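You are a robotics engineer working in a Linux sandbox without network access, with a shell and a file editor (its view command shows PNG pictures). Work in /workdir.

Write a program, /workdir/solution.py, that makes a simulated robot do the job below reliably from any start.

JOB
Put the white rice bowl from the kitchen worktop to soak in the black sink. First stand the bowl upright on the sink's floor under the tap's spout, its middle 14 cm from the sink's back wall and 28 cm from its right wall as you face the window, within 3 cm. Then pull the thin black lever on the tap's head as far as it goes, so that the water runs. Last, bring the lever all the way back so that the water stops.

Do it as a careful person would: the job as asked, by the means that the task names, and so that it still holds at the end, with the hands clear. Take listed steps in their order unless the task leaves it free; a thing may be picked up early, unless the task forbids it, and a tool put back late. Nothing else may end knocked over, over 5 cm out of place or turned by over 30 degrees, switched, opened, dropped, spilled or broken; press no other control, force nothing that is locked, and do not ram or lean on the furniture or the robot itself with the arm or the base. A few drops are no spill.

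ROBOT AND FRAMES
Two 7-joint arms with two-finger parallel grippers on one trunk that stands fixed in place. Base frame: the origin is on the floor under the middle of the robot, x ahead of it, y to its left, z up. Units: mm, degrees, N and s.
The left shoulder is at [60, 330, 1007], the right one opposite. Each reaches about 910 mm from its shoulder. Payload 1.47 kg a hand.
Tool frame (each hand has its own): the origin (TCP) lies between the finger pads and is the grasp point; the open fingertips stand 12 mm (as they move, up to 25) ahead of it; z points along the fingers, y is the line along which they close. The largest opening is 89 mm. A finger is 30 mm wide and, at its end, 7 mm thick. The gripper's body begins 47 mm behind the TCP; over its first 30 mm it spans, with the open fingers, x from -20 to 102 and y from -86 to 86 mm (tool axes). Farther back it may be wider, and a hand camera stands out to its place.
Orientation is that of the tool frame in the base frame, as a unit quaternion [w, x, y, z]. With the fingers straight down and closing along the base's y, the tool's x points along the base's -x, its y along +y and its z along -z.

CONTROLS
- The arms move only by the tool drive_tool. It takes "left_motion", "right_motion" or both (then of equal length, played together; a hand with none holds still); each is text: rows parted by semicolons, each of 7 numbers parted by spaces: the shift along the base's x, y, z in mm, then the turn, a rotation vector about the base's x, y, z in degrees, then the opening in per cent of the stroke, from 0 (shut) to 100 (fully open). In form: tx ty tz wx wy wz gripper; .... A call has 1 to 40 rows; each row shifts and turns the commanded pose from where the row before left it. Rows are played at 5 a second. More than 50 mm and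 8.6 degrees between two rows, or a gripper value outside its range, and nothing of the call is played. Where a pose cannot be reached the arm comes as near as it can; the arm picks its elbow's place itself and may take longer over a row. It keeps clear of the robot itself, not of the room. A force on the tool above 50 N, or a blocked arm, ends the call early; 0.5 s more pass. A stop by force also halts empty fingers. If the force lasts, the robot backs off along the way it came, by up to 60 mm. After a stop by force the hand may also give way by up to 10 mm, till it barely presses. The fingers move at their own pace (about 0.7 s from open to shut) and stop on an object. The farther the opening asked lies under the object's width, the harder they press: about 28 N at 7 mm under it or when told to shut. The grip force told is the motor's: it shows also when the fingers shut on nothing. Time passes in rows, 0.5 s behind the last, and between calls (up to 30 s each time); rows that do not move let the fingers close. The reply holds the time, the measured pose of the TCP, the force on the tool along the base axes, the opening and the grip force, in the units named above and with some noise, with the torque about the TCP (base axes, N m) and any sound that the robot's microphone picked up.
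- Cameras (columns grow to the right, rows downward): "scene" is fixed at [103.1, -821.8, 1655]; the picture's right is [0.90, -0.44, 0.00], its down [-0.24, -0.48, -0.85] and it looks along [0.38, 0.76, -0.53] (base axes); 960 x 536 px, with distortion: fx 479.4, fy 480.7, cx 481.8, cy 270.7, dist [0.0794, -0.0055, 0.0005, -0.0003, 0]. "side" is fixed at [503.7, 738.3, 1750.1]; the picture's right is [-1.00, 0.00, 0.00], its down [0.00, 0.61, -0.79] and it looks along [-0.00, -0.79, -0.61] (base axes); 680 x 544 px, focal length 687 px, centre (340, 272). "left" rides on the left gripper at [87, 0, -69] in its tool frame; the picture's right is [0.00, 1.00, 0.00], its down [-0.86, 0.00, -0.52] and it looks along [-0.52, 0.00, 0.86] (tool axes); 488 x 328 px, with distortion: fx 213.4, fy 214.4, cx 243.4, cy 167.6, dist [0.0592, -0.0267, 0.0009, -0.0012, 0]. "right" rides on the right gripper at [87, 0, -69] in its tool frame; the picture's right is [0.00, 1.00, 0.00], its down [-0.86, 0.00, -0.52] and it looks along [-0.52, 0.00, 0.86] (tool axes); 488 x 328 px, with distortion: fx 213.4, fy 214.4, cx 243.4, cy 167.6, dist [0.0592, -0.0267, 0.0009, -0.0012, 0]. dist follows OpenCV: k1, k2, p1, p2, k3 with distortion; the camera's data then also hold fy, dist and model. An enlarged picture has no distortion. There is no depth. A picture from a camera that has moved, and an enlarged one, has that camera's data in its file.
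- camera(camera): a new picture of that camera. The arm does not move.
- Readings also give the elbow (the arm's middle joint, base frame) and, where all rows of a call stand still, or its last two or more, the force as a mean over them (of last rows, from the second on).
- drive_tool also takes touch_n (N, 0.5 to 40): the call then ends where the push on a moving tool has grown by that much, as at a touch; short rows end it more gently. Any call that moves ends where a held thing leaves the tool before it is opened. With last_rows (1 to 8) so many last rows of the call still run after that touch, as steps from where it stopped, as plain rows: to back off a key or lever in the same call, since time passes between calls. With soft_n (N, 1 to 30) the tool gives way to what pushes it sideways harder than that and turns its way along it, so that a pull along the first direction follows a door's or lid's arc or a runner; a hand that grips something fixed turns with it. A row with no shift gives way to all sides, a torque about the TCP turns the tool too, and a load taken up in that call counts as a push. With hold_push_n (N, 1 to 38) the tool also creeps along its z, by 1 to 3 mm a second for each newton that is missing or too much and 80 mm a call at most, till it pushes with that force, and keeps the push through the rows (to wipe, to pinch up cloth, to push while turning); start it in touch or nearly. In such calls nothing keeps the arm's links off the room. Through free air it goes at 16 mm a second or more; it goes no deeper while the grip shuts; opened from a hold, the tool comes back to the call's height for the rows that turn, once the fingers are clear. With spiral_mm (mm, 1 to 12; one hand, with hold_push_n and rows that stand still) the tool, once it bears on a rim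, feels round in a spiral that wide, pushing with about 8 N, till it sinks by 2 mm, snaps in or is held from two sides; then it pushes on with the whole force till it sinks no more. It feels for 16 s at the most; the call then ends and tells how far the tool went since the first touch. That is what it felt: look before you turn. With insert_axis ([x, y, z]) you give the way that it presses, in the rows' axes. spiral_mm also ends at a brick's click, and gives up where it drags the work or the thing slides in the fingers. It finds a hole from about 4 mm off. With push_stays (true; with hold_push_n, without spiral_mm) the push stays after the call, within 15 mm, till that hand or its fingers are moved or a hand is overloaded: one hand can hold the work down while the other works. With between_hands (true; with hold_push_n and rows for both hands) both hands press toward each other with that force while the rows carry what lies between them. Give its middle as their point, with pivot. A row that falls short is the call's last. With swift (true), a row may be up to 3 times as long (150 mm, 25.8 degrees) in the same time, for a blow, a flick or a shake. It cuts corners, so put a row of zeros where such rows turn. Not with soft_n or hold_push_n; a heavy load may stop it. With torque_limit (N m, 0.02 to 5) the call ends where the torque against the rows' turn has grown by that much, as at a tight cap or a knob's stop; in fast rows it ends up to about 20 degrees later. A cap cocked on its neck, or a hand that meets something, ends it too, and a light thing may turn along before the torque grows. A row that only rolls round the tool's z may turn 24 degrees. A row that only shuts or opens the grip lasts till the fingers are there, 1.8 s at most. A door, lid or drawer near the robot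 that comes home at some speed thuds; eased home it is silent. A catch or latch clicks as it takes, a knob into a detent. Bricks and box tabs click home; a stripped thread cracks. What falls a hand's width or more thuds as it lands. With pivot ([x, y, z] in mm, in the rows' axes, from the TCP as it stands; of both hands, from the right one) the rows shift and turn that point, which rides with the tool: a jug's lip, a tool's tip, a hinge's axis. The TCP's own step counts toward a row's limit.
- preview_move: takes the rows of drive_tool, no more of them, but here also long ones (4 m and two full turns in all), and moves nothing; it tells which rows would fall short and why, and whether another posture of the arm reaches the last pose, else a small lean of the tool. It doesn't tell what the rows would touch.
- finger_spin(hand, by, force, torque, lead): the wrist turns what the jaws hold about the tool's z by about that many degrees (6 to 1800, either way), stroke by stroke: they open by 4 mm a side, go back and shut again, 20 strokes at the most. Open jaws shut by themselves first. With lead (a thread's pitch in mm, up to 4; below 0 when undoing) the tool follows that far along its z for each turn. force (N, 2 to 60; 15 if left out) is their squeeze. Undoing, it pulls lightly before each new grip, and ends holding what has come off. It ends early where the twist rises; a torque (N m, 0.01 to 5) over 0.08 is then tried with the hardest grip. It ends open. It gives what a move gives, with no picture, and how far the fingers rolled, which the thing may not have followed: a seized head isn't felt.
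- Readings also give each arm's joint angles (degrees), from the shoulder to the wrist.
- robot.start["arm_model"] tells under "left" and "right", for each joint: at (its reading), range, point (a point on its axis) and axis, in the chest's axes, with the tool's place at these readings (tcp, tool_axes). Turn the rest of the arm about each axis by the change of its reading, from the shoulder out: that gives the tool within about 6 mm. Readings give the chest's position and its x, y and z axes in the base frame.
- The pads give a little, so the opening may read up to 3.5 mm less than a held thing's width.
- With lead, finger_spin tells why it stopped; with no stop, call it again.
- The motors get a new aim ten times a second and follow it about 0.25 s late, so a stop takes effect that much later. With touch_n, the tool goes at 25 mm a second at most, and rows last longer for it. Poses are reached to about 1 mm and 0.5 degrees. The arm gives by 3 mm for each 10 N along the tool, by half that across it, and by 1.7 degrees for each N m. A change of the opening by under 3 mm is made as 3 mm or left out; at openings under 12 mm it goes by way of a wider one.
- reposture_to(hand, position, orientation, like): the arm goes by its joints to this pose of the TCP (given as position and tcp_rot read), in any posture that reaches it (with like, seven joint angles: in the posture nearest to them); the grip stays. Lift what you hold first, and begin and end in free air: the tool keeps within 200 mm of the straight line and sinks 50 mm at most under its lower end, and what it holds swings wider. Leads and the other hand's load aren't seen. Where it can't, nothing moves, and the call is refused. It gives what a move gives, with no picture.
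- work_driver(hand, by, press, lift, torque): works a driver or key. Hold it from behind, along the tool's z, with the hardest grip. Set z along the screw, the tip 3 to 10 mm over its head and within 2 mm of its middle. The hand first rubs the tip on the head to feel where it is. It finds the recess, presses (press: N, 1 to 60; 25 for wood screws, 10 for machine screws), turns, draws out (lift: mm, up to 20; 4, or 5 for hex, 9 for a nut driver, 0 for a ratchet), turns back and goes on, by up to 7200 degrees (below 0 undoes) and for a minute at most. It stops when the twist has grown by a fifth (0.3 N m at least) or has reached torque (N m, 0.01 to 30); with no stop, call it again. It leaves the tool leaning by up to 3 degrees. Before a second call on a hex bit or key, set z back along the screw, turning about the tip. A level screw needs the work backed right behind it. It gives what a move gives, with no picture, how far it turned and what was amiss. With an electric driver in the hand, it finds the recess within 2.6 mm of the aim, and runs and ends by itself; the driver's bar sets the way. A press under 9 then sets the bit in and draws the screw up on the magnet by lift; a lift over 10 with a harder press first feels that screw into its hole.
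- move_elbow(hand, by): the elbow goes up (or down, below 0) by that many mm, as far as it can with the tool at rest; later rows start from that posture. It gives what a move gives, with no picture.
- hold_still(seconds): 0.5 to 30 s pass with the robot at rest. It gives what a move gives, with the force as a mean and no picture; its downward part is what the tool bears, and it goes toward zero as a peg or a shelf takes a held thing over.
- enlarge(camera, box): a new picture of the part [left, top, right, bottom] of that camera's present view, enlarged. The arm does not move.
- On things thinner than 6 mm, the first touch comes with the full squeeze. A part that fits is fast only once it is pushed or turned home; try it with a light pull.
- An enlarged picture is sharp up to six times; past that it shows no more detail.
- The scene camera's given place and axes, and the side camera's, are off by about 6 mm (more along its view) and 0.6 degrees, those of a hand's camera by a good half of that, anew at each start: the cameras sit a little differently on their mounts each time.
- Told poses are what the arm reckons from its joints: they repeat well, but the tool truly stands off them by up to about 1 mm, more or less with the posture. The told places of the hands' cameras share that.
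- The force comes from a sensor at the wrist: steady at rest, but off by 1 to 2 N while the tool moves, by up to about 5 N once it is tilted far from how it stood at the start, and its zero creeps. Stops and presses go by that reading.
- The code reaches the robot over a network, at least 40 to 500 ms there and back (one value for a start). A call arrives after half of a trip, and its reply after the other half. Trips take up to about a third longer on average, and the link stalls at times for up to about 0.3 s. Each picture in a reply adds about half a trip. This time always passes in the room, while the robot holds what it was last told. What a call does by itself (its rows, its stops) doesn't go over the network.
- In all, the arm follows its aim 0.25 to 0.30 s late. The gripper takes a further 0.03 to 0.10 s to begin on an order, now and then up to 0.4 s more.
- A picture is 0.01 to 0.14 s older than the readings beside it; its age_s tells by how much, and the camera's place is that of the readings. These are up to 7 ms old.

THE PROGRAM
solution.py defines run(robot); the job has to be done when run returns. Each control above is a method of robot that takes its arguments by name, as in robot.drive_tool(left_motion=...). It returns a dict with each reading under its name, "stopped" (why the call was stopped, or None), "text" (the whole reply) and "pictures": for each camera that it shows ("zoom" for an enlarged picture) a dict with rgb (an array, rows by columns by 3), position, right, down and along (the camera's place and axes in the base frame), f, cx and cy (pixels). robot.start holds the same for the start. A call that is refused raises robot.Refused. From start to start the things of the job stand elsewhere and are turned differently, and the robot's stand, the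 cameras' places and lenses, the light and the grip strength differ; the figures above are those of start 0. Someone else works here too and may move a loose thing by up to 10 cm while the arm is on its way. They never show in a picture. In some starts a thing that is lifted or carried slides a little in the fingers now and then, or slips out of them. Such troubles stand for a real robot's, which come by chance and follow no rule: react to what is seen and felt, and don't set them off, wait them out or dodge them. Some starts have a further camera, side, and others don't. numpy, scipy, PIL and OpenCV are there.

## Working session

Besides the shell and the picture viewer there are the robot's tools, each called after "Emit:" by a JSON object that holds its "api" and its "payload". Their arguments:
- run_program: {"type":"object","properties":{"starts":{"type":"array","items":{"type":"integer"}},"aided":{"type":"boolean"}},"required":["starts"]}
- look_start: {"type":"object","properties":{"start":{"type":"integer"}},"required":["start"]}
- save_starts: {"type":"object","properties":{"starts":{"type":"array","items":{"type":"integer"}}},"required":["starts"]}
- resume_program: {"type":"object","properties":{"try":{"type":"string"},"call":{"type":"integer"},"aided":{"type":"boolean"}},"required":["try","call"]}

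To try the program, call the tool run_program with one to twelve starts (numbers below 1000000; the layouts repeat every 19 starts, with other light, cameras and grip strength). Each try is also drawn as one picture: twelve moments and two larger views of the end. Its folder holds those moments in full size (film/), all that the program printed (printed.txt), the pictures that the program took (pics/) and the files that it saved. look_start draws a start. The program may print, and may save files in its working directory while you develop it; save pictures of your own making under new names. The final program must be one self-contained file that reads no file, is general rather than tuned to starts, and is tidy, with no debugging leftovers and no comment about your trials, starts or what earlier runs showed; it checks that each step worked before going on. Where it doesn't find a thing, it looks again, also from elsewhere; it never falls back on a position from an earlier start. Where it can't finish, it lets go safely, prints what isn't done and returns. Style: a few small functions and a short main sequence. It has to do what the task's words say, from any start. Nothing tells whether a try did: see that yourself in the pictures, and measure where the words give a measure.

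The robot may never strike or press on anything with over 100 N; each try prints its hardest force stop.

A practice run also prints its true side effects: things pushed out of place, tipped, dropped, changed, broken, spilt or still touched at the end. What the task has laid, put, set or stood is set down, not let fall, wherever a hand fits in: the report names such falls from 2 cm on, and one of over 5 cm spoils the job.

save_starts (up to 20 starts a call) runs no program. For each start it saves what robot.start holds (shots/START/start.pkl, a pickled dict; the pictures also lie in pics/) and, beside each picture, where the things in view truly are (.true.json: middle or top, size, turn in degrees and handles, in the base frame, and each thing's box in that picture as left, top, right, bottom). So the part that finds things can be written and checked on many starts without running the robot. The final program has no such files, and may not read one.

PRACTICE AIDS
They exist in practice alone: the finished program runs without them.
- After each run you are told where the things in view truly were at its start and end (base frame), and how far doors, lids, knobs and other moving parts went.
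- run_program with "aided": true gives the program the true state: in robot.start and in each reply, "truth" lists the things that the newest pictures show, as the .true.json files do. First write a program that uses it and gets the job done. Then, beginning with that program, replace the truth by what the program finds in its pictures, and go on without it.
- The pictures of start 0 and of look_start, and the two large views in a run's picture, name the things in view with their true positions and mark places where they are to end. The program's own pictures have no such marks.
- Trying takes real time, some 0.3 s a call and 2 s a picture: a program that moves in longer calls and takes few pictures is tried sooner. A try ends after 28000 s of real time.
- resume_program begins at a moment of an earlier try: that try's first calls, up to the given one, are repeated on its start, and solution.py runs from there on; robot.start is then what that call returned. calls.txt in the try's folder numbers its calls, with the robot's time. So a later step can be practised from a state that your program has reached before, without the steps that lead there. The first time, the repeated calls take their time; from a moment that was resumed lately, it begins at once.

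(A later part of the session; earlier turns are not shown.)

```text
truly, at the start (base frame, mm): rice bowl middle [763.0, -4.0, 959.0], turned 44.0 degrees; kitchen sink top [658.0, 467.0, 775.0], turned -45.0 degrees; kitchen tap lever middle [741.0, 511.0, 1211.0], turned to -0.0 degrees (shut 0.0, open 40.0)
truly, at the end (base frame, mm): rice bowl middle [739.0, 466.0, 804.0], turned 42.0 degrees; kitchen sink top [658.0, 467.0, 775.0], turned -45.0 degrees; kitchen tap lever middle [741.0, 511.0, 1211.0], turned to -0.0 degrees (shut 0.0, open 40.0); sponge middle [651.0, 552.0, 791.0]; sponge middle [566.0, 636.0, 791.0]; side plate middle [460.0, 530.0, 786.0], turned -45.0 degrees; dish soap middle [990.0, 530.0, 998.0], turned -60.0 degrees; dish soap pump middle [984.0, 527.0, 1081.0], slid to -0.0 (shut 0.0, open 13.0); plastic waste bin right lid middle [723.0, 457.0, 498.0], turned to -0.0 degrees (shut 0.0, open 84.0); plastic waste bin left lid middle [651.0, 529.0, 498.0], turned to -0.0 degrees (shut 0.0, open 84.0); hand soap middle [1075.0, 445.0, 995.0], turned -85.0 degrees
truly, parts that move: kitchen tap lever turns from 0 (shut) to 40 (open) degrees: -0 at the start, -0 to -0 on the way, -0 at the end; induction hob minus button slides from 0 (shut) to 3 (open) mm: -0 at the start, -0 to -0 on the way, -0 at the end; induction hob plus button slides from 0 (shut) to 3 (open) mm: -0 at the start, -0 to -0 on the way, -0 at the end; dish soap pump slides from 0 (shut) to 13 (open) mm: -0 at the start, -0 to -0 on the way, -0 at the end; hand soap pump slides from 0 (shut) to 13 (open) mm: -0 at the start, -0 to -0 on the way, -0 at the end; plastic waste bin right lid turns from 0 (shut) to 84 (open) degrees: -0 at the start, -0 to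 -0 on the way, -0 at the end; plastic waste bin left lid turns from 0 (shut) to 84 (open) degrees: -0 at the start, -0 to -0 on the way, -0 at the end; can bin left lid turns from 0 (shut) to 84 (open) degrees: -0 at the start, -0 to -0 on the way, -0 at the end
swing t 3.7 p [ 117.1 -655.3 1257.1] F [ 0.  -0.2  0. ] T [0. 0. 0.] w 88.8 q [-78. -17.  -2.  84.  -0. 112.   0.] lever [-0.0] None []
swing t 7.2 p [ 381.8  404.  1287.2] F [ 0.1 -0.2  0.2] T [0. 0. 0.] w 88.8 q [-10. -12.  -2.  74.  -0. 118.   0.] lever [-0.0] None []
move t 9.3 p [ 443.   417.9 1350.3] F [ 0.4  0.  -0.2] T [0. 0. 0.] w 0.0 q [-12. -36.  -0. 104.  -0.  66.   0.] lever [-0.0] None []
SHOT survey ([763.0, -4.0, 959.0], 0)
move t 13.9 p [ 662.5  -24.3 1078.2] F [ 0.  -0.2  0. ] T [0. 0. 0.] w 44.8 q [ 20.  35.  28.  61. -38.  73. -30.] lever [-0.0] None []
SHOT pre110 ([763.0, -4.0, 959.0], 0)
move t 15.8 p [ 688.3  -19.5 1023.9] F [ 0.  -0.2  0.2] T [0. 0. 0.] w 44.8 q [ 18.  38.  26.  64. -40.  66. -29.] lever [-0.0] None []
SHOT pre50 ([763.0, -4.0, 959.0], 0)
move t 18.6 p [712.  -14.7 979.2] F [0.1 0.  0.1] T [0. 0. 0.] w 44.8 q [ 19.  43.  25.  63. -42.  62. -29.] lever [-0.0] None []
SHOT at ([763.0, -4.0, 959.0], 0)
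jaws t 20.8 p [712.1 -14.7 981.1] F [0.2 0.7 2.6] T [ 0.  -0.2  0.1] w 6.4 q [ 18.  43.  25.  63. -41.  62. -29.] lever [-0.0] None []
move t 22.0 p [ 710.6  -13.9 1005.6] F [ 0.1 -0.3 -1.8] T [0.  0.1 0. ] w 6.4 q [ 19.  43.  25.  59. -40.  66. -31.] lever [-0.0] None []
SHOT lifted ([759.0, -4.0, 983.0], 2)
move t 25.5 p [ 776.4  328.8 1009. ] F [ 0.3 -0.4 -1.3] T [0.  0.1 0. ] w 6.4 q [-19.  32.  28.  79. -28.  48. -62.] lever [-0.0] None []
SHOT over ([825.0, 339.0, 986.0], 2)
move t 28.2 p [690.7 457.1 845.3] F [ 0.2  0.1 -1.3] T [-0.   0.1  0. ] w 6.4 q [-35.  30.  24. 110. -34.  16. -66.] lever [-0.0] None []
SHOT low ([739.0, 466.0, 822.0], 1)
move t 31.5 p [691.6 456.6 826.8] F [ 0.1 -0.3  0.5] T [ 0.  -0.1  0. ] w 6.4 q [-33.  33.  21. 110. -35.  14. -64.] lever [-0.0] stopped in row 13 (left hand): the force on the tool changed by as muc []
jaws t 33.3 p [691.6 456.5 826.8] F [ 0.1 -0.3 -0.1] T [0. 0. 0.] w 34.7 q [-33.  33.  21. 110. -35.  14. -64.] lever [-0.0] None []
move t 34.8 p [668.1 451.4 870.9] F [0.1 0.2 0. ] T [-0.  0.  0.] w 34.7 q [-39.  24.  27. 116. -30.  17. -68.] lever [-0.0] None []
move t 35.8 p [642.2 447.2 923.8] F [0.1 0.  0.1] T [0. 0. 0.] w 34.7 q [-47.  14.  36. 121. -19.  21. -76.] lever [-0.0] None []
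SHOT placed ([739.0, 466.0, 804.0], 0)
SHOT end ([739.0, 466.0, 804.0], 0)

start 10: the program ran to its end; ended at 39 s after 23 calls; force stops 0; side effects: none; picture: runs/008_start10/film.png
truly, at the start (base frame, mm): rice bowl middle [675.0, 140.0, 959.0], turned 135.0 degrees; kitchen sink top [516.0, 608.0, 775.0], turned -45.0 degrees; kitchen tap lever middle [599.0, 652.0, 1211.0], turned to -0.0 degrees (shut 0.0, open 40.0)
truly, at the end (base frame, mm): rice bowl middle [596.0, 609.0, 804.0], turned 138.0 degrees; kitchen sink top [516.0, 608.0, 775.0], turned -45.0 degrees; kitchen tap lever middle [599.0, 652.0, 1211.0], turned to -0.0 degrees (shut 0.0, open 40.0); sponge middle [509.0, 693.0, 791.0]; side plate middle [318.0, 672.0, 786.0], turned -45.0 degrees; sponge middle [424.0, 778.0, 791.0]; dish soap middle [849.0, 672.0, 998.0], turned -60.0 degrees; dish soap pump middle [843.0, 668.0, 1081.0], slid to -0.0 (shut 0.0, open 13.0); hand soap middle [933.0, 587.0, 995.0], turned -85.0 degrees; plastic waste bin right lid middle [581.0, 598.0, 498.0], turned to -0.0 degrees (shut 0.0, open 84.0); plastic waste bin left lid middle [509.0, 670.0, 498.0], turned to -0.0 degrees (shut 0.0, open 84.0); hand soap pump middle [927.0, 586.0, 1076.0], slid to -0.0 (shut 0.0, open 13.0)
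truly, parts that move: kitchen tap lever turns from 0 (shut) to 40 (open) degrees: -0 at the start, -0 to -0 on the way, -0 at the end; induction hob minus button slides from 0 (shut) to 3 (open) mm: -0 at the start, -0 to -0 on the way, -0 at the end; induction hob plus button slides from 0 (shut) to 3 (open) mm: -0 at the start, -0 to -0 on the way, -0 at the end; induction hob power button slides from 0 (shut) to 3 (open) mm: -0 at the start, -0 to -0 on the way, -0 at the end; dish soap pump slides from 0 (shut) to 13 (open) mm: -0 at the start, -0 to -0 on the way, -0 at the end; hand soap pump slides from 0 (shut) to 13 (open) mm: -0 at the start, -0 to -0 on the way, -0 at the end; plastic waste bin right lid turns from 0 (shut) to 84 (open) degrees: -0 at the start, -0 to -0 on the way, -0 at the end; plastic waste bin left lid turns from 0 (shut) to 84 (open) degrees: -0 at the start, -0 to -0 on the way, -0 at the end
swing t 3.8 p [ 117.2 -655.3 1256.8] F [-0.1  0.1  0.1] T [-0. -0.  0.] w 88.9 q [-77. -17.  -2.  84.  -0. 112.   1.] lever [-0.0] None []
swing t 7.4 p [ 341.9  502.  1286.4] F [-0.2 -0.1  0.4] T [ 0. -0.  0.] w 88.9 q [-30. -13.  -1.  75.  -0. 118.   0.] lever [-0.0] None []
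move t 9.5 p [ 327.6  492.6 1350.7] F [ 0.2 -0.1  0. ] T [0. 0. 0.] w 0.0 q [-32. -48.   0. 110.   0.  73.  -0.] lever [-0.0] None []
SHOT survey ([675.0, 140.0, 959.0], 0)
move t 14.2 p [ 583.9   95.5 1078.2] F [ 0.1 -0.1  0.6] T [0.  0.1 0. ] w 44.1 q [-12.  10.  48.  96. -34.  67. -17.] lever [-0.0] None []
SHOT pre110 ([675.0, 140.0, 959.0], 0)
move t 16.4 p [ 608.1  104.6 1024.8] F [-0.1  0.1  0.5] T [-0.  0. -0.] w 44.1 q [-11.  15.  45. 100. -39.  61. -13.] lever [-0.0] None []
SHOT pre50 ([675.0, 140.0, 959.0], 0)
move t 19.6 p [627.7 115.4 979.3] F [0.2 0.1 0.5] T [-0.   0.1  0. ] w 44.1 q [-10.  20.  42. 101. -44.  56. -10.] lever [-0.0] None []
SHOT at ([675.0, 140.0, 959.0], 0)
jaws t 22.0 p [627.9 115.4 980.1] F [ 1.1 -0.1  2.8] T [ 0.1 -0.1 -0.1] w 4.2 q [-10.  20.  42. 101. -45.  56. -10.] lever [-0.0] None []
move t 23.3 p [ 627.2  115.7 1006.9] F [ 0.4  0.  -1.1] T [-0.   0.1  0. ] w 4.2 q [-10.  18.  43.  98. -41.  60. -13.] lever [-0.0] None []
SHOT lifted ([671.0, 141.0, 985.0], 1)
move t 27.2 p [ 639.   455.5 1008.8] F [ 0.1 -0.1 -1.3] T [-0.   0.1  0. ] w 4.2 q [-38.   6.  28. 113. -18.  37. -62.] lever [-0.0] None []
SHOT over ([682.0, 480.0, 986.0], 1)
move t 30.0 p [553.2 584.4 844. ] F [ 0.3 -0.5 -0.4] T [0.  0.2 0. ] w 4.2 q [-51.  16.  21. 131. -27.   7. -69.] lever [-0.0] None []
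SHOT low ([596.0, 610.0, 822.0], 2)
move t 33.5 p [553.3 584.9 826.2] F [ 0.   0.1 -0.7] T [0.  0.1 0. ] w 4.2 q [-47.  19.  16. 131. -31.   4. -65.] lever [-0.0] stopped in row 13 (left hand): the force on the tool changed by as muc []
jaws t 35.4 p [553.4 584.8 826.2] F [0.3 0.  0. ] T [0. 0. 0.] w 35.0 q [-47.  19.  16. 131. -31.   4. -65.] lever [-0.0] None []
move t 36.9 p [532.8 574.  870.4] F [0.3 0.3 0.1] T [-0.   0.1 -0. ] w 35.0 q [-58.   9.  29. 137. -18.   9. -76.] lever [-0.0] None []
move t 38.1 p [508.9 561.8 923.7] F [0.7 0.1 0.5] T [-0.   0.1  0. ] w 35.0 q [-62.  -5.  36. 140.   8.  17. -96.] lever [-0.0] None []
SHOT placed ([596.0, 609.0, 804.0], 0)
SHOT end ([596.0, 609.0, 804.0], 0)

start 11: the program ran to its end; ended at 40 s after 23 calls; force stops 0; side effects: none; picture: runs/008_start11/film.png
truly, at the start (base frame, mm): rice bowl middle [448.0, -196.0, 959.0], turned -1.0 degrees; kitchen sink top [645.0, 215.0, 775.0], turned -90.0 degrees; kitchen tap lever middle [735.0, 187.0, 1211.0], turned to -0.0 degrees (shut 0.0, open 40.0)
truly, at the end (base frame, mm): rice bowl middle [701.0, 156.0, 804.0], turned 2.0 degrees; kitchen sink top [645.0, 215.0, 775.0], turned -90.0 degrees; kitchen tap lever middle [735.0, 187.0, 1211.0], turned to -0.0 degrees (shut 0.0, open 40.0); sponge middle [700.0, 280.0, 791.0]; side plate middle [550.0, 400.0, 786.0], turned -90.0 degrees; sponge middle [700.0, 400.0, 791.0]; dish soap middle [925.0, 25.0, 998.0], turned -105.0 degrees; dish soap pump middle [918.0, 27.0, 1081.0], slid to -0.0 (shut 0.0, open 13.0); hand soap middle [925.0, -95.0, 995.0], turned -130.0 degrees; hand soap pump middle [920.0, -91.0, 1076.0], slid to -0.0 (shut 0.0, open 13.0)
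truly, parts that move: kitchen tap lever turns from 0 (shut) to 40 (open) degrees: -0 at the start, -0 to -0 on the way, -0 at the end; induction hob minus button slides from 0 (shut) to 3 (open) mm: -0 at the start, -0 to -0 on the way, -0 at the end; induction hob plus button slides from 0 (shut) to 3 (open) mm: -0 at the start, -0 to -0 on the way, -0 at the end; dish soap pump slides from 0 (shut) to 13 (open) mm: -0 at the start, -0 to -0 on the way, -0 at the end; hand soap pump slides from 0 (shut) to 13 (open) mm: -0 at the start, -0 to -0 on the way, -0 at the end
swing t 3.6 p [ 116.8 -655.  1257. ] F [ 0.2 -0.3 -0.3] T [0.1 0.  0. ] w 88.8 q [-77. -16.  -2.  84.  -1. 112.   1.] lever [-0.0] None []
swing t 7.3 p [ 384.1  266.2 1287.4] F [0.1 0.  0. ] T [0. 0. 0.] w 88.8 q [ 13. -12.  -1.  74.  -0. 118.   0.] lever [-0.0] None []
move t 9.5 p [ 428.4  257.9 1349.4] F [-0.4 -0.3  0.2] T [0. 0. 0.] w 0.0 q [ 11. -38.   0. 106.   0.  67.  -0.] lever [-0.0] None []
SHOT survey ([448.0, -196.0, 959.0], 0)
move t 13.6 p [ 349.5 -169.8 1077.5] F [0.6 0.  0.1] T [0.  0.1 0. ] w 44.0 q [ 32.   7.  38.  99. -30.  62. -25.] lever [-0.0] None []
SHOT pre110 ([448.0, -196.0, 959.0], 0)
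move t 15.2 p [ 374.8 -176.8 1024.8] F [ 0.2 -0.5  0.1] T [0.  0.1 0. ] w 44.0 q [ 32.  12.  36. 102. -34.  55. -22.] lever [-0.0] None []
SHOT pre50 ([448.0, -196.0, 959.0], 0)
move t 18.5 p [ 396.7 -181.5  979.6] F [0.2 0.  0.1] T [-0.   0.1 -0. ] w 44.0 q [ 32.  17.  34. 103. -39.  50. -20.] lever [-0.0] None []
SHOT at ([448.0, -196.0, 959.0], 0)
jaws t 21.0 p [ 397.1 -182.3  980.9] F [ 0.9 -0.7  2.6] T [ 0.1 -0.2 -0. ] w 5.2 q [ 32.  17.  34. 103. -40.  50. -20.] lever [-0.0] None []
move t 22.3 p [ 396.5 -181.9 1006.5] F [ 0.4 -0.2 -1.5] T [0.  0.1 0. ] w 5.2 q [ 32.  16.  35. 100. -36.  54. -22.] lever [-0.0] None []
SHOT lifted ([444.0, -194.0, 983.0], 2)
move t 26.0 p [ 624.6   18.2 1007. ] F [ 0.  -0.1 -1.2] T [0.  0.1 0. ] w 5.2 q [  7.  17.  26. 100. -22.  40. -60.] lever [-0.0] None []
SHOT over ([672.0, 7.0, 985.0], 1)
move t 29.8 p [653.8 168.5 845.9] F [ 0.  -0.1 -1.1] T [0.  0.1 0. ] w 5.2 q [ -5.  25.  19. 118. -27.  13. -70.] lever [-0.0] None []
SHOT low ([701.0, 157.0, 823.0], 1)
move t 33.6 p [653.9 168.  826.3] F [ 0.   0.  -0.3] T [0.  0.1 0. ] w 5.2 q [ -2.  27.  15. 118. -30.  10. -67.] lever [-0.0] stopped in row 13 (left hand): the force on the tool changed by as muc []
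jaws t 36.1 p [654.5 169.  826.6] F [-0.1 -0.1  0.2] T [0. 0. 0.] w 34.8 q [ -3.  27.  16. 117. -29.  10. -68.] lever [-0.0] None []
move t 37.7 p [631.  174.4 870.4] F [0.2 0.  0. ] T [0. 0. 0.] w 34.8 q [ -9.  19.  23. 123. -23.  14. -72.] lever [-0.0] None []
move t 38.8 p [607.1 182.3 924.6] F [-0.1 -0.3 -0.1] T [ 0. -0.  0.] w 34.8 q [-16.   8.  31. 127. -11.  20. -82.] lever [-0.0] None []
SHOT placed ([701.0, 156.0, 804.0], 0)
SHOT end ([701.0, 156.0, 804.0], 0)

start 12: the program ran to its end; ended at 43 s after 28 calls; force stops 0; side effects: none; picture: runs/008_start12/film.png
truly, at the start (base frame, mm): rice bowl middle [459.0, -245.0, 959.0], turned 0.0 degrees; kitchen sink top [645.0, 215.0, 775.0], turned -90.0 degrees; kitchen tap lever middle [735.0, 188.0, 1211.0], turned to -0.0 degrees (shut 0.0, open 40.0); induction hob minus button middle [450.0, -455.0, 936.0], slid to -0.0 (shut 0.0, open 3.0); induction hob plus button middle [450.0, -575.0, 936.0], slid to -0.0 (shut 0.0, open 3.0); induction hob power button middle [450.0, -640.0, 936.0], slid to -0.0 (shut 0.0, open 3.0)
truly, at the end (base frame, mm): rice bowl middle [705.0, 153.0, 804.0], turned 5.0 degrees; kitchen sink top [645.0, 215.0, 775.0], turned -90.0 degrees; kitchen tap lever middle [735.0, 188.0, 1211.0], turned to -0.0 degrees (shut 0.0, open 40.0); sponge middle [700.0, 280.0, 791.0]; side plate middle [550.0, 400.0, 786.0], turned -90.0 degrees; sponge middle [700.0, 400.0, 791.0]; dish soap middle [925.0, 25.0, 998.0], turned -105.0 degrees; dish soap pump middle [918.0, 27.0, 1081.0], slid to -0.0 (shut 0.0, open 13.0); hand soap middle [925.0, -95.0, 995.0], turned -130.0 degrees; plastic waste bin right lid middle [684.0, 162.0, 498.0], turned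 to -0.0 degrees (shut 0.0, open 84.0); hand soap pump middle [920.0, -91.0, 1076.0], slid to -0.0 (shut 0.0, open 13.0)
truly, parts that move: kitchen tap lever turns from 0 (shut) to 40 (open) degrees: -0 at the start, -0 to -0 on the way, -0 at the end; induction hob minus button slides from 0 (shut) to 3 (open) mm: -0 at the start, -0 to -0 on the way, -0 at the end; induction hob plus button slides from 0 (shut) to 3 (open) mm: -0 at the start, -0 to -0 on the way, -0 at the end; induction hob power button slides from 0 (shut) to 3 (open) mm: -0 at the start, -0 to -0 on the way, -0 at the end; dish soap pump slides from 0 (shut) to 13 (open) mm: -0 at the start, -0 to -0 on the way, -0 at the end; hand soap pump slides from 0 (shut) to 13 (open) mm: -0 at the start, -0 to -0 on the way, -0 at the end; plastic waste bin right lid turns from 0 (shut) to 84 (open) degrees: -0 at the start, -0 to -0 on the way, -0 at the end; can bin left lid turns from 0 (shut) to 84 (open) degrees: -0 at the start, -0 to -0 on the way, -0 at the end
0.1 0.  0.1] w 0.0 q [ 10. -38.   0. 106.   0.  67.  -0.] lever [-0.0] None []
SHOT survey ([459.0, -245.0, 959.0], 0)
move t 14.1 p [ 360.1 -218.5 1079.3] F [ 0.4 -0.6  0.1] T [0.1 0.1 0. ] w 44.9 q [ 37.  19.  39.  85. -37.  68. -22.] lever [-0.0] None []
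SHOT pre110 ([459.0, -245.0, 959.0], 0)
move t 15.7 p [ 386.7 -225.3 1023. ] F [ 0.2 -0.8 -0.3] T [0.1 0.  0. ] w 44.9 q [ 36.  24.  37.  88. -41.  62. -20.] lever [-0.0] None []
SHOT pre50 ([402.0, -234.0, 959.0], 0)
move t 17.3 p [ 359.4 -217.8 1078.8] F [ 0.5 -1.  -0.7] T [0.1 0.  0. ] w 44.9 q [ 37.  19.  38.  85. -37.  68. -22.] lever [-0.0] None []
move t 18.5 p [ 303.1 -206.5 1077.2] F [ 0.4 -0.7 -0.1] T [0.1 0.  0. ] w 44.4 q [ 38.  12.  40.  93. -35.  68. -18.] lever [-0.0] None []
SHOT pre110 ([402.0, -234.0, 959.0], 0)
move t 20.1 p [ 328.4 -214.5 1024.8] F [-0.3 -0.9 -0.2] T [ 0.1 -0.1  0.1] w 44.9 q [ 38.  17.  38.  96. -38.  61. -15.] lever [-0.0] None []
SHOT pre50 ([402.0, -234.0, 959.0], 0)
move t 23.5 p [ 352.  -220.1  979.2] F [ 0.1 -0.8 -0.1] T [0.1 0.  0.1] w 44.9 q [ 38.  21.  36.  98. -43.  56. -13.] lever [-0.0] None []
SHOT at ([402.0, -234.0, 959.0], 0)
jaws t 26.0 p [ 352.3 -220.1  980.5] F [ 1.3 -1.3  2.3] T [ 0.1 -0.2  0. ] w 5.6 q [ 38.  21.  36.  98. -43.  56. -13.] lever [-0.0] None []
move t 27.4 p [ 350.3 -220.3 1006.5] F [ 0.1 -0.5 -1.9] T [0.1 0.  0. ] w 5.6 q [ 38.  20.  37.  94. -40.  60. -16.] lever [-0.0] None []
SHOT lifted ([398.0, -233.0, 984.0], 1)
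move t 31.6 p [ 623.6   17.9 1008. ] F [ 0.3 -0.9 -1.7] T [0.1 0.1 0. ] w 4.8 q [  6.  17.  28. 100. -23.  41. -60.] lever [-0.0] None []
SHOT over ([672.0, 6.0, 984.0], 3)
move t 34.6 p [654.6 170.1 844.8] F [ 0.2 -1.2 -1.8] T [0.2 0.1 0.1] w 2.7 q [ -6.  25.  19. 118. -29.  12. -69.] lever [-0.0] None []
SHOT low ([705.0, 156.0, 817.0], 4)
move t 37.6 p [655.1 168.8 833.3] F [ 0.7 -0.7  0.1] T [0.2 0.  0.1] w 2.7 q [ -5.  27.  18. 117. -30.  11. -68.] lever [-0.0] stopped in row 9 (left hand): the force on the tool changed by as much []
jaws t 39.7 p [654.4 169.1 833.2] F [ 0.2 -0.9 -0.6] T [ 0.1 -0.   0.1] w 34.9 q [ -5.  27.  18. 118. -30.  11. -68.] lever [-0.0] None []
move t 41.3 p [632.7 175.2 877.1] F [ 0.3 -1.  -0.6] T [0.1 0.  0.1] w 34.9 q [-12.  18.  26. 122. -23.  15. -73.] lever [-0.0] None []
move t 42.5 p [605.1 182.4 929.9] F [ 0.4 -0.7 -0.9] T [0.1 0.  0. ] w 34.9 q [-19.   7.  34. 128.  -9.  20. -83.] lever [-0.0] None []
SHOT placed ([705.0, 153.0, 804.0], 0)
SHOT end ([705.0, 153.0, 804.0], 0)
```

```bash
cd /workdir; for d in $(ls -dtr runs/008*); do echo $d; grep -E 'SHOT|stopped|left the|Error|Refused' $d/printed.txt | cut -c1-260 | sed 's/SHOT//' | tr '\n' ';' ; echo; done
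```

```text
runs/008_start7
 survey ([438.0, -508.0, 959.0], 0); pre110 ([438.0, -508.0, 959.0], 0); pre50 ([438.0, -508.0, 959.0], 0); at ([438.0, -508.0, 959.0], 0); lifted ([434.0, -509.0, 984.0], 1); over ([672.0, -195.0, 986.0], 0); low ([702.0, -45.0, 823.0], 1);move t 32.3 p [657.4 -66.2 825.9] F [ 0.5 -0.1  0. ] T [-0. -0.  0.] w 2.9 q [ 29.  32.  -4. 110.   8.  12.  84.] lever [-0.0] stopped in row 13 (right hand): the force on the tool changed by as mu []; placed ([703.0, -45.0, 804.0], 0); end ([703.0, -45.0, 804.0], 0);
runs/008_start6
 survey ([398.0, -255.0, 959.0], 0); pre110 ([398.0, -255.0, 959.0], 0); pre50 ([398.0, -255.0, 959.0], 0); at ([398.0, -255.0, 959.0], 0); lifted ([395.0, -253.0, 983.0], 2); over ([671.0, 6.0, 984.0], 1); low ([702.0, 156.0, 821.0], 2);move t 39.3 p [654.1 168.  827. ] F [ 0.9  0.5 -0.5] T [-0.   0.2 -0. ] w 4.4 q [-10.  29.  23. 116. -40.  12. -60.] lever [-0.0] stopped in row 12 (left hand): the force on the tool changed by as muc []; placed ([702.0, 156.0, 804.0], 0); end ([702.0, 156.0, 804.0], 0);
runs/008_start11
 survey ([448.0, -196.0, 959.0], 0); pre110 ([448.0, -196.0, 959.0], 0); pre50 ([448.0, -196.0, 959.0], 0); at ([448.0, -196.0, 959.0], 0); lifted ([444.0, -194.0, 983.0], 2); over ([672.0, 7.0, 985.0], 1); low ([701.0, 157.0, 823.0], 1);move t 33.6 p [653.9 168.  826.3] F [ 0.   0.  -0.3] T [0.  0.1 0. ] w 5.2 q [ -2.  27.  15. 118. -30.  10. -67.] lever [-0.0] stopped in row 13 (left hand): the force on the tool changed by as muc []; placed ([701.0, 156.0, 804.0], 0); end ([701.0, 156.0, 804.0], 0);
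runs/008_start8
 survey ([480.0, -450.0, 959.0], 0); pre110 ([480.0, -450.0, 959.0], 0); pre50 ([485.0, -392.0, 959.0], 0); pre110 ([487.0, -368.0, 959.0], 0); pre110 ([487.0, -368.0, 959.0], 0); pre50 ([487.0, -368.0, 959.0], 0); at ([487.0, -368.0, 959.0], 0); lifted ([482.0, -369.0, 984.0], 2); over ([673.0, -145.0, 986.0], 1); low ([701.0, 3.0, 822.0], 1);move t 32.0 p [658.4 -19.4 826.4] F [-0.1  0.1 -0.4] T [0. 0. 0.] w 6.0 q [ 30.  35.  -2. 104.   5.  14.  86.] lever [-0.0] stopped in row 11 (right hand): the force on the tool changed by as mu []; placed ([701.0, 4.0, 804.0], 0); end ([701.0, 4.0, 804.0], 0);
runs/008_start3
 survey ([421.0, -246.0, 959.0], 0); pre110 ([421.0, -246.0, 959.0], 0); pre50 ([421.0, -246.0, 959.0], 0); at ([421.0, -246.0, 959.0], 0); lifted ([416.0, -244.0, 982.0], 1); over ([671.0, 6.0, 984.0], 1); low ([700.0, 157.0, 821.0], 1);move t 31.4 p [653.9 168.8 827. ] F [-0.5  0.   0.9] T [-0.   0.1 -0. ] w 5.5 q [ -7.  28.  20. 117. -34.  11. -64.] lever [-0.0] stopped in row 12 (left hand): the force on the tool changed by as muc []; placed ([700.0, 156.0, 804.0], 0); end ([700.0, 156.0, 804.0], 0);
runs/008_start12
 survey ([459.0, -245.0, 959.0], 0); pre110 ([459.0, -245.0, 959.0], 0); pre50 ([402.0, -234.0, 959.0], 0); pre110 ([402.0, -234.0, 959.0], 0); pre50 ([402.0, -234.0, 959.0], 0); at ([402.0, -234.0, 959.0], 0); lifted ([398.0, -233.0, 984.0], 1); over ([672.0, 6.0, 984.0], 3); low ([705.0, 156.0, 817.0], 4);move t 37.6 p [655.1 168.8 833.3] F [ 0.7 -0.7  0.1] T [0.2 0.  0.1] w 2.7 q [ -5.  27.  18. 117. -30.  11. -68.] lever [-0.0] stopped in row 9 (left hand): the force on the tool changed by as much []; placed ([705.0, 153.0, 804.0], 0); end ([705.0, 153.0, 804.0], 0);
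runs/008_start1
 survey ([397.0, -494.0, 959.0], 0); pre110 ([397.0, -494.0, 959.0], 0); pre50 ([397.0, -494.0, 959.0], 0); at ([397.0, -494.0, 959.0], 0); lifted ([393.0, -495.0, 984.0], 1); over ([672.0, -195.0, 985.0], 1); low ([702.0, -46.0, 819.0], 0);move t 32.0 p [657.  -67.4 830.2] F [0.2 0.1 0.5] T [-0.  0. -0.] w 2.8 q [ 29.  31.  -5. 110.   8.  12.  84.] lever [-0.0] stopped in row 11 (right hand): the force on the tool changed by as mu []; placed ([703.0, -47.0, 804.0], 0); end ([703.0, -47.0, 804.0], 0);
runs/008_start5
 survey ([456.0, -255.0, 959.0], 0); pre110 ([456.0, -255.0, 959.0], 0); pre50 ([456.0, -255.0, 959.0], 0); at ([456.0, -255.0, 959.0], 0); lifted ([452.0, -254.0, 983.0], 1); over ([672.0, 7.0, 984.0], 1); low ([701.0, 156.0, 821.0], 1);move t 36.0 p [653.9 167.7 827.8] F [-0.1  0.3 -1.2] T [-0.  0.  0.] w 6.1 q [ -8.  28.  22. 117. -36.  12. -63.] lever [-0.0] stopped in row 12 (left hand): the force on the tool changed by as muc []; placed ([701.0, 155.0, 804.0], 0); end ([701.0, 155.0, 804.0], 0);
runs/008_start9
 survey ([763.0, -4.0, 959.0], 0); pre110 ([763.0, -4.0, 959.0], 0); pre50 ([763.0, -4.0, 959.0], 0); at ([763.0, -4.0, 959.0], 0); lifted ([759.0, -4.0, 983.0], 2); over ([825.0, 339.0, 986.0], 2); low ([739.0, 466.0, 822.0], 1);move t 31.5 p [691.6 456.6 826.8] F [ 0.1 -0.3  0.5] T [ 0.  -0.1  0. ] w 6.4 q [-33.  33.  21. 110. -35.  14. -64.] lever [-0.0] stopped in row 13 (left hand): the force on the tool changed by as muc []; placed ([739.0, 466.0, 804.0], 0); end ([739.0, 466.0, 804.0], 0);
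runs/008_start0
 survey ([416.0, -414.0, 959.0], 0); pre110 ([416.0, -414.0, 959.0], 0); pre50 ([416.0, -414.0, 959.0], 0); at ([416.0, -414.0, 959.0], 0); lifted ([413.0, -415.0, 982.0], 1); over ([622.0, -145.0, 983.0], 1); low ([651.0, 4.0, 821.0], 1);move t 32.4 p [608.1 -21.6 827. ] F [-0.5 -0.4 -1.2] T [ 0.1 -0.1  0. ] w 5.7 q [ 31.  28.  -2. 116.   3.   9.  88.] lever [-0.0] stopped in row 12 (right hand): the force on the tool changed by as mu []; placed ([652.0, 4.0, 804.0], 0); end ([652.0, 4.0, 804.0], 0);
runs/008_start10
 survey ([675.0, 140.0, 959.0], 0); pre110 ([675.0, 140.0, 959.0], 0); pre50 ([675.0, 140.0, 959.0], 0); at ([675.0, 140.0, 959.0], 0); lifted ([671.0, 141.0, 985.0], 1); over ([682.0, 480.0, 986.0], 1); low ([596.0, 610.0, 822.0], 2);move t 33.5 p [553.3 584.9 826.2] F [ 0.   0.1 -0.7] T [0.  0.1 0. ] w 4.2 q [-47.  19.  16. 131. -31.   4. -65.] lever [-0.0] stopped in row 13 (left hand): the force on the tool changed by as muc []; placed ([596.0, 609.0, 804.0], 0); end ([596.0, 609.0, 804.0], 0);
runs/008_start2
 survey ([471.0, -215.0, 959.0], 0); pre110 ([471.0, -215.0, 959.0], 0); pre50 ([432.0, -275.0, 959.0], 0); pre110 ([432.0, -275.0, 959.0], 0); pre50 ([432.0, -275.0, 959.0], 0); at ([432.0, -275.0, 959.0], 0); lifted ([428.0, -273.0, 983.0], 2); over ([673.0, 9.0, 979.0], 6); low ([702.0, 159.0, 817.0], 6);move t 40.6 p [653.8 169.4 827.7] F [0.1 0.1 0. ] T [ 0.1  0.1 -0. ] w 4.9 q [ -6.  28.  19. 117. -33.  11. -65.] lever [-0.0] stopped in row 12 (left hand): the force on the tool changed by as muc []; placed ([702.0, 157.0, 804.0], 0); end ([702.0, 157.0, 804.0], 0);
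```

```bash
cd /workdir && ls -la . dev runs | head -120 && cat dev/lib.py dev/mot.py
```

```text
.:
total 36
drwxr-xr-x  7 agent agent 4096 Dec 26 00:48 .
drwxr-xr-x 22 root  root  4096 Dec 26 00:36 ..
drwxr-xr-x  2 agent agent 4096 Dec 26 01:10 dev
drwxr-xr-x  2 agent agent 4096 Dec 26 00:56 pics
drwxr-xr-x 25 agent agent 4096 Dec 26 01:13 runs
drwxr-xr-x 21 agent agent 4096 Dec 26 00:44 shots
-rw-r--r--  1 agent agent 5379 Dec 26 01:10 solution.py
drwxr-xr-x  3 agent agent 4096 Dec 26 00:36 start0

dev:
total 60
drwxr-xr-x 2 agent agent 4096 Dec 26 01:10 .
drwxr-xr-x 7 agent agent 4096 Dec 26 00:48 ..
-rw-r--r-- 1 agent agent  991 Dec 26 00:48 a1.py
-rw-r--r-- 1 agent agent 1482 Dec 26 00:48 a2.py
-rw-r--r-- 1 agent agent 1184 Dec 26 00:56 a3.py
-rw-r--r-- 1 agent agent  893 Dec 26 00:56 a4.py
-rw-r--r-- 1 agent agent 2122 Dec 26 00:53 exp1.py
-rw-r--r-- 1 agent agent 1028 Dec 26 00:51 exp2.py
-rw-r--r-- 1 agent agent 2045 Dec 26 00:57 exp3.py
-rw-r--r-- 1 agent agent 2173 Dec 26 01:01 exp4.py
-rw-r--r-- 1 agent agent 2418 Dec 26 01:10 exp5.py
-rw-r--r-- 1 agent agent 1552 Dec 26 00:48 kin.py
-rw-r--r-- 1 agent agent 1866 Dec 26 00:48 lib.py
-rw-r--r-- 1 agent agent  617 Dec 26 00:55 mont.py
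-rw-r--r-- 1 agent agent 2961 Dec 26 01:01 mot.py

runs:
total 100
drwxr-xr-x 25 agent agent 4096 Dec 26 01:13 .
drwxr-xr-x  7 agent agent 4096 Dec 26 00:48 ..
drwxr-xr-x  4 agent agent 4096 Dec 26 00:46 002_start0
drwxr-xr-x  4 agent agent 4096 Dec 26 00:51 003_start0
drwxr-xr-x  4 agent agent 4096 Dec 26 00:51 003_start4
drwxr-xr-x  4 agent agent 4096 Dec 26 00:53 004_start0
drwxr-xr-x  4 agent agent 4096 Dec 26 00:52 004_start4
drwxr-xr-x  4 agent agent 4096 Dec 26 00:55 005_start0
drwxr-xr-x  4 agent agent 4096 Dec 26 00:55 005_start4
drwxr-xr-x  4 agent agent 4096 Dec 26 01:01 006_start0
drwxr-xr-x  4 agent agent 4096 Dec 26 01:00 006_start4
drwxr-xr-x  4 agent agent 4096 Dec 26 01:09 007_start0
drwxr-xr-x  4 agent agent 4096 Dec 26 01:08 007_start4
drwxr-xr-x  4 agent agent 4096 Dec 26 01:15 008_start0
drwxr-xr-x  4 agent agent 4096 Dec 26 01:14 008_start1
drwxr-xr-x  4 agent agent 4096 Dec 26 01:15 008_start10
drwxr-xr-x  4 agent agent 4096 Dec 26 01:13 008_start11
drwxr-xr-x  4 agent agent 4096 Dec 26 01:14 008_start12
drwxr-xr-x  4 agent agent 4096 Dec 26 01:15 008_start2
drwxr-xr-x  4 agent agent 4096 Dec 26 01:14 008_start3
drwxr-xr-x  4 agent agent 4096 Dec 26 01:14 008_start5
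drwxr-xr-x  4 agent agent 4096 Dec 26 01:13 008_start6
drwxr-xr-x  4 agent agent 4096 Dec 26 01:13 008_start7
drwxr-xr-x  4 agent agent 4096 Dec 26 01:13 008_start8
drwxr-xr-x  4 agent agent 4096 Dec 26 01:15 008_start9
import pickle, json, numpy as np, cv2
from scipy.spatial.transform import Rotation as Rot
from PIL import Image
def load(s):
    d=pickle.load(open(f'/workdir/shots/{s}/start.pkl','rb'))
    t={x['name']:x for x in json.load(open(f'/workdir/shots/{s}/pics/000_scene.true.json'))['things']}
    return d,t
def loadpic(path):
    p=json.load(open(path+'.json'))
    for k in ('position','right','down','along','dist'):
        if k in p: p[k]=np.array(p[k],float)
    p['rgb']=np.array(Image.open(path+'.png').convert('RGB'))
    return p
def project(p,X):
    X=np.asarray(X,float)-p['position']
    z=X@p['along']; x=X@p['right']/z; y=X@p['down']/z
    if 'dist' in p:
        k1,k2,p1,p2,k3=p['dist']; r=x*x+y*y; g=1+r*(k1+r*(k2+r*k3))
        x,y=x*g+2*p1*x*y+p2*(r+2*x*x), y*g+p1*(r+2*y*y)+2*p2*x*y
    return np.stack([p['f']*x+p['cx'],p.get('fy',p['f'])*y+p['cy']],-1)
def ray(p,u,v):
    K=np.array([[p['f'],0,p['cx']],[0,p.get('fy',p['f']),p['cy']],[0,0,1.]])
    x,y=cv2.undistortPoints(np.array([[[u,v]]],float),K,p.get('dist',np.zeros(5))).ravel()
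    d=x*p['right']+y*p['down']+p['along']; return d/np.linalg.norm(d)
def onplane(p,u,v,z):
    d=ray(p,u,v); return p['position']+d*(z-p['position'][2])/d[2]
def tri(obs):
    A=np.zeros((3,3));b=np.zeros(3)
    for p,u,v in obs:
        d=ray(p,u,v);M=np.eye(3)-np.outer(d,d);A+=M;b+=M@p['position']
    return np.linalg.solve(A,b)
def kframe(t):
    s=t['kitchen sink']; a=np.radians(s['yaw']+90)
    R=Rot.from_rotvec([0,0,a]).as_matrix(); o=np.array([s['top'][0],s['top'][1],0.])
    return R,o
def rectify(p,R,o,z,xr,yr,res):
    xs=np.arange(xr[1],xr[0],-res); ys=np.arange(yr[1],yr[0],-res)
    X,Y=np.meshgrid(xs,ys,indexing='ij')
    P=np.stack([X,Y,np.full_like(X,z,dtype=float)],-1)@R.T+o
    uv=project(p,P).astype(np.float32)
    return cv2.remap(p['rgb'],uv[...,0],uv[...,1],cv2.INTER_LINEAR)
import numpy as np, cv2
from scipy.spatial.transform import Rotation as Rot
UP=np.array([0,0,1.])
def heading(a): return np.array([np.cos(np.radians(a)),np.sin(np.radians(a)),0.])
def bearing(v): return np.degrees(np.arctan2(v[1],v[0]))
def turn(axis,deg): return Rot.from_rotvec(np.asarray(axis,float)*deg,degrees=True).as_matrix()
def frame(z,x):
    z=z/np.linalg.norm(z); x=x-z*(x@z); x/=np.linalg.norm(x); return np.c_[x,np.cross(z,x),z]
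def aim(az,lean): return heading(az)*np.sin(np.radians(lean))-UP*np.cos(np.radians(lean))
class Hand:
    def __init__(s,robot,name):
        s.robot,s.name,s.last=robot,name,robot.start
        s.shoulder=np.array(robot.start['chest position'])+robot.start['arm_model'][name]['point'][0] if 'arm_model' in robot.start else np.array([60,330. if name=='left' else -330.,1007])
        s.grip=100
    def read(s,k): return np.array(s.last[f'{s.name}_{k}'],float)
    @property
    def pose(s): return s.read('position'),Rot.from_quat(np.roll(s.read('tcp_rot'),-1)).as_matrix()
    def log(s,tag):
        r=s.last
        extra={k:v for k,v in r.items() if not k.startswith(('left_','right_','chest','t','pictures','arm_model')) and v is not None and 'allow' not in k}
        lev=[x['now'] for x in (r.get('truth') or []) if x['name']=='kitchen tap lever'] if isinstance(r.get('truth'),list) else [x['now'] for x in r.get('truth',{}).get('things',[]) if x['name']=='kitchen tap lever']
        print(tag,'t',r['t'],'p',s.read('position'),'F',s.read('force'),'T',s.read('torque'),'w',s.read('width'),'q',s.read('joint angles').round(),'lever',lev,str(r['stopped'])[:70],[(k,str(v)[:60]) for k,v in extra.items() if not k.startswith('stopped')])
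    def rows(s,poses,step,spin):
        p,R=s.pose; out=[]
        for q,Q in poses:
            w=Rot.from_matrix(Q@R.T).as_rotvec(degrees=True)
            n=max(1,int(np.ceil(max(np.linalg.norm(q-p)/step,np.linalg.norm(w)/spin))))
            out+=[np.r_[(q-p)/n,w/n,s.grip]]*n; p,R=q,Q
        return out
    def play(s,rows,tag='',**kw):
        for i in range(0,len(rows),40):
            text=';'.join(' '.join(f'{v:.3f}' for v in r) for r in rows[i:i+40])
            s.last=s.robot.drive_tool(**{s.name+'_motion':text},**kw); s.log(tag)
            if s.last['stopped']: break
    def move(s,*poses,step=40,spin=7,tag='move',**kw): s.play(s.rows(poses,step,spin),tag,**kw)
    def jaws(s,mm,n=3,**kw):
        s.grip=min(100,mm/0.89); s.play([np.r_[np.zeros(6),s.grip]]*n,'jaws',**kw)
    def swing(s,p,R,like=None):
        az=bearing(p-s.shoulder)*(-1 if s.name=='left' else 1)
        s.last=s.robot.reposture_to(hand=s.name,position=[float(v) for v in p],orientation=[float(v) for v in np.roll(Rot.from_matrix(R).as_quat(),1)],like=like or [float(az),0,0,90,0,70,0]); s.log('swing')
    def look(s): return s.robot.camera(camera=s.name)['pictures'][s.name]
def truth(robot):
    t={x['name']:x for x in robot.camera(camera='scene')['truth']} if False else None
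```

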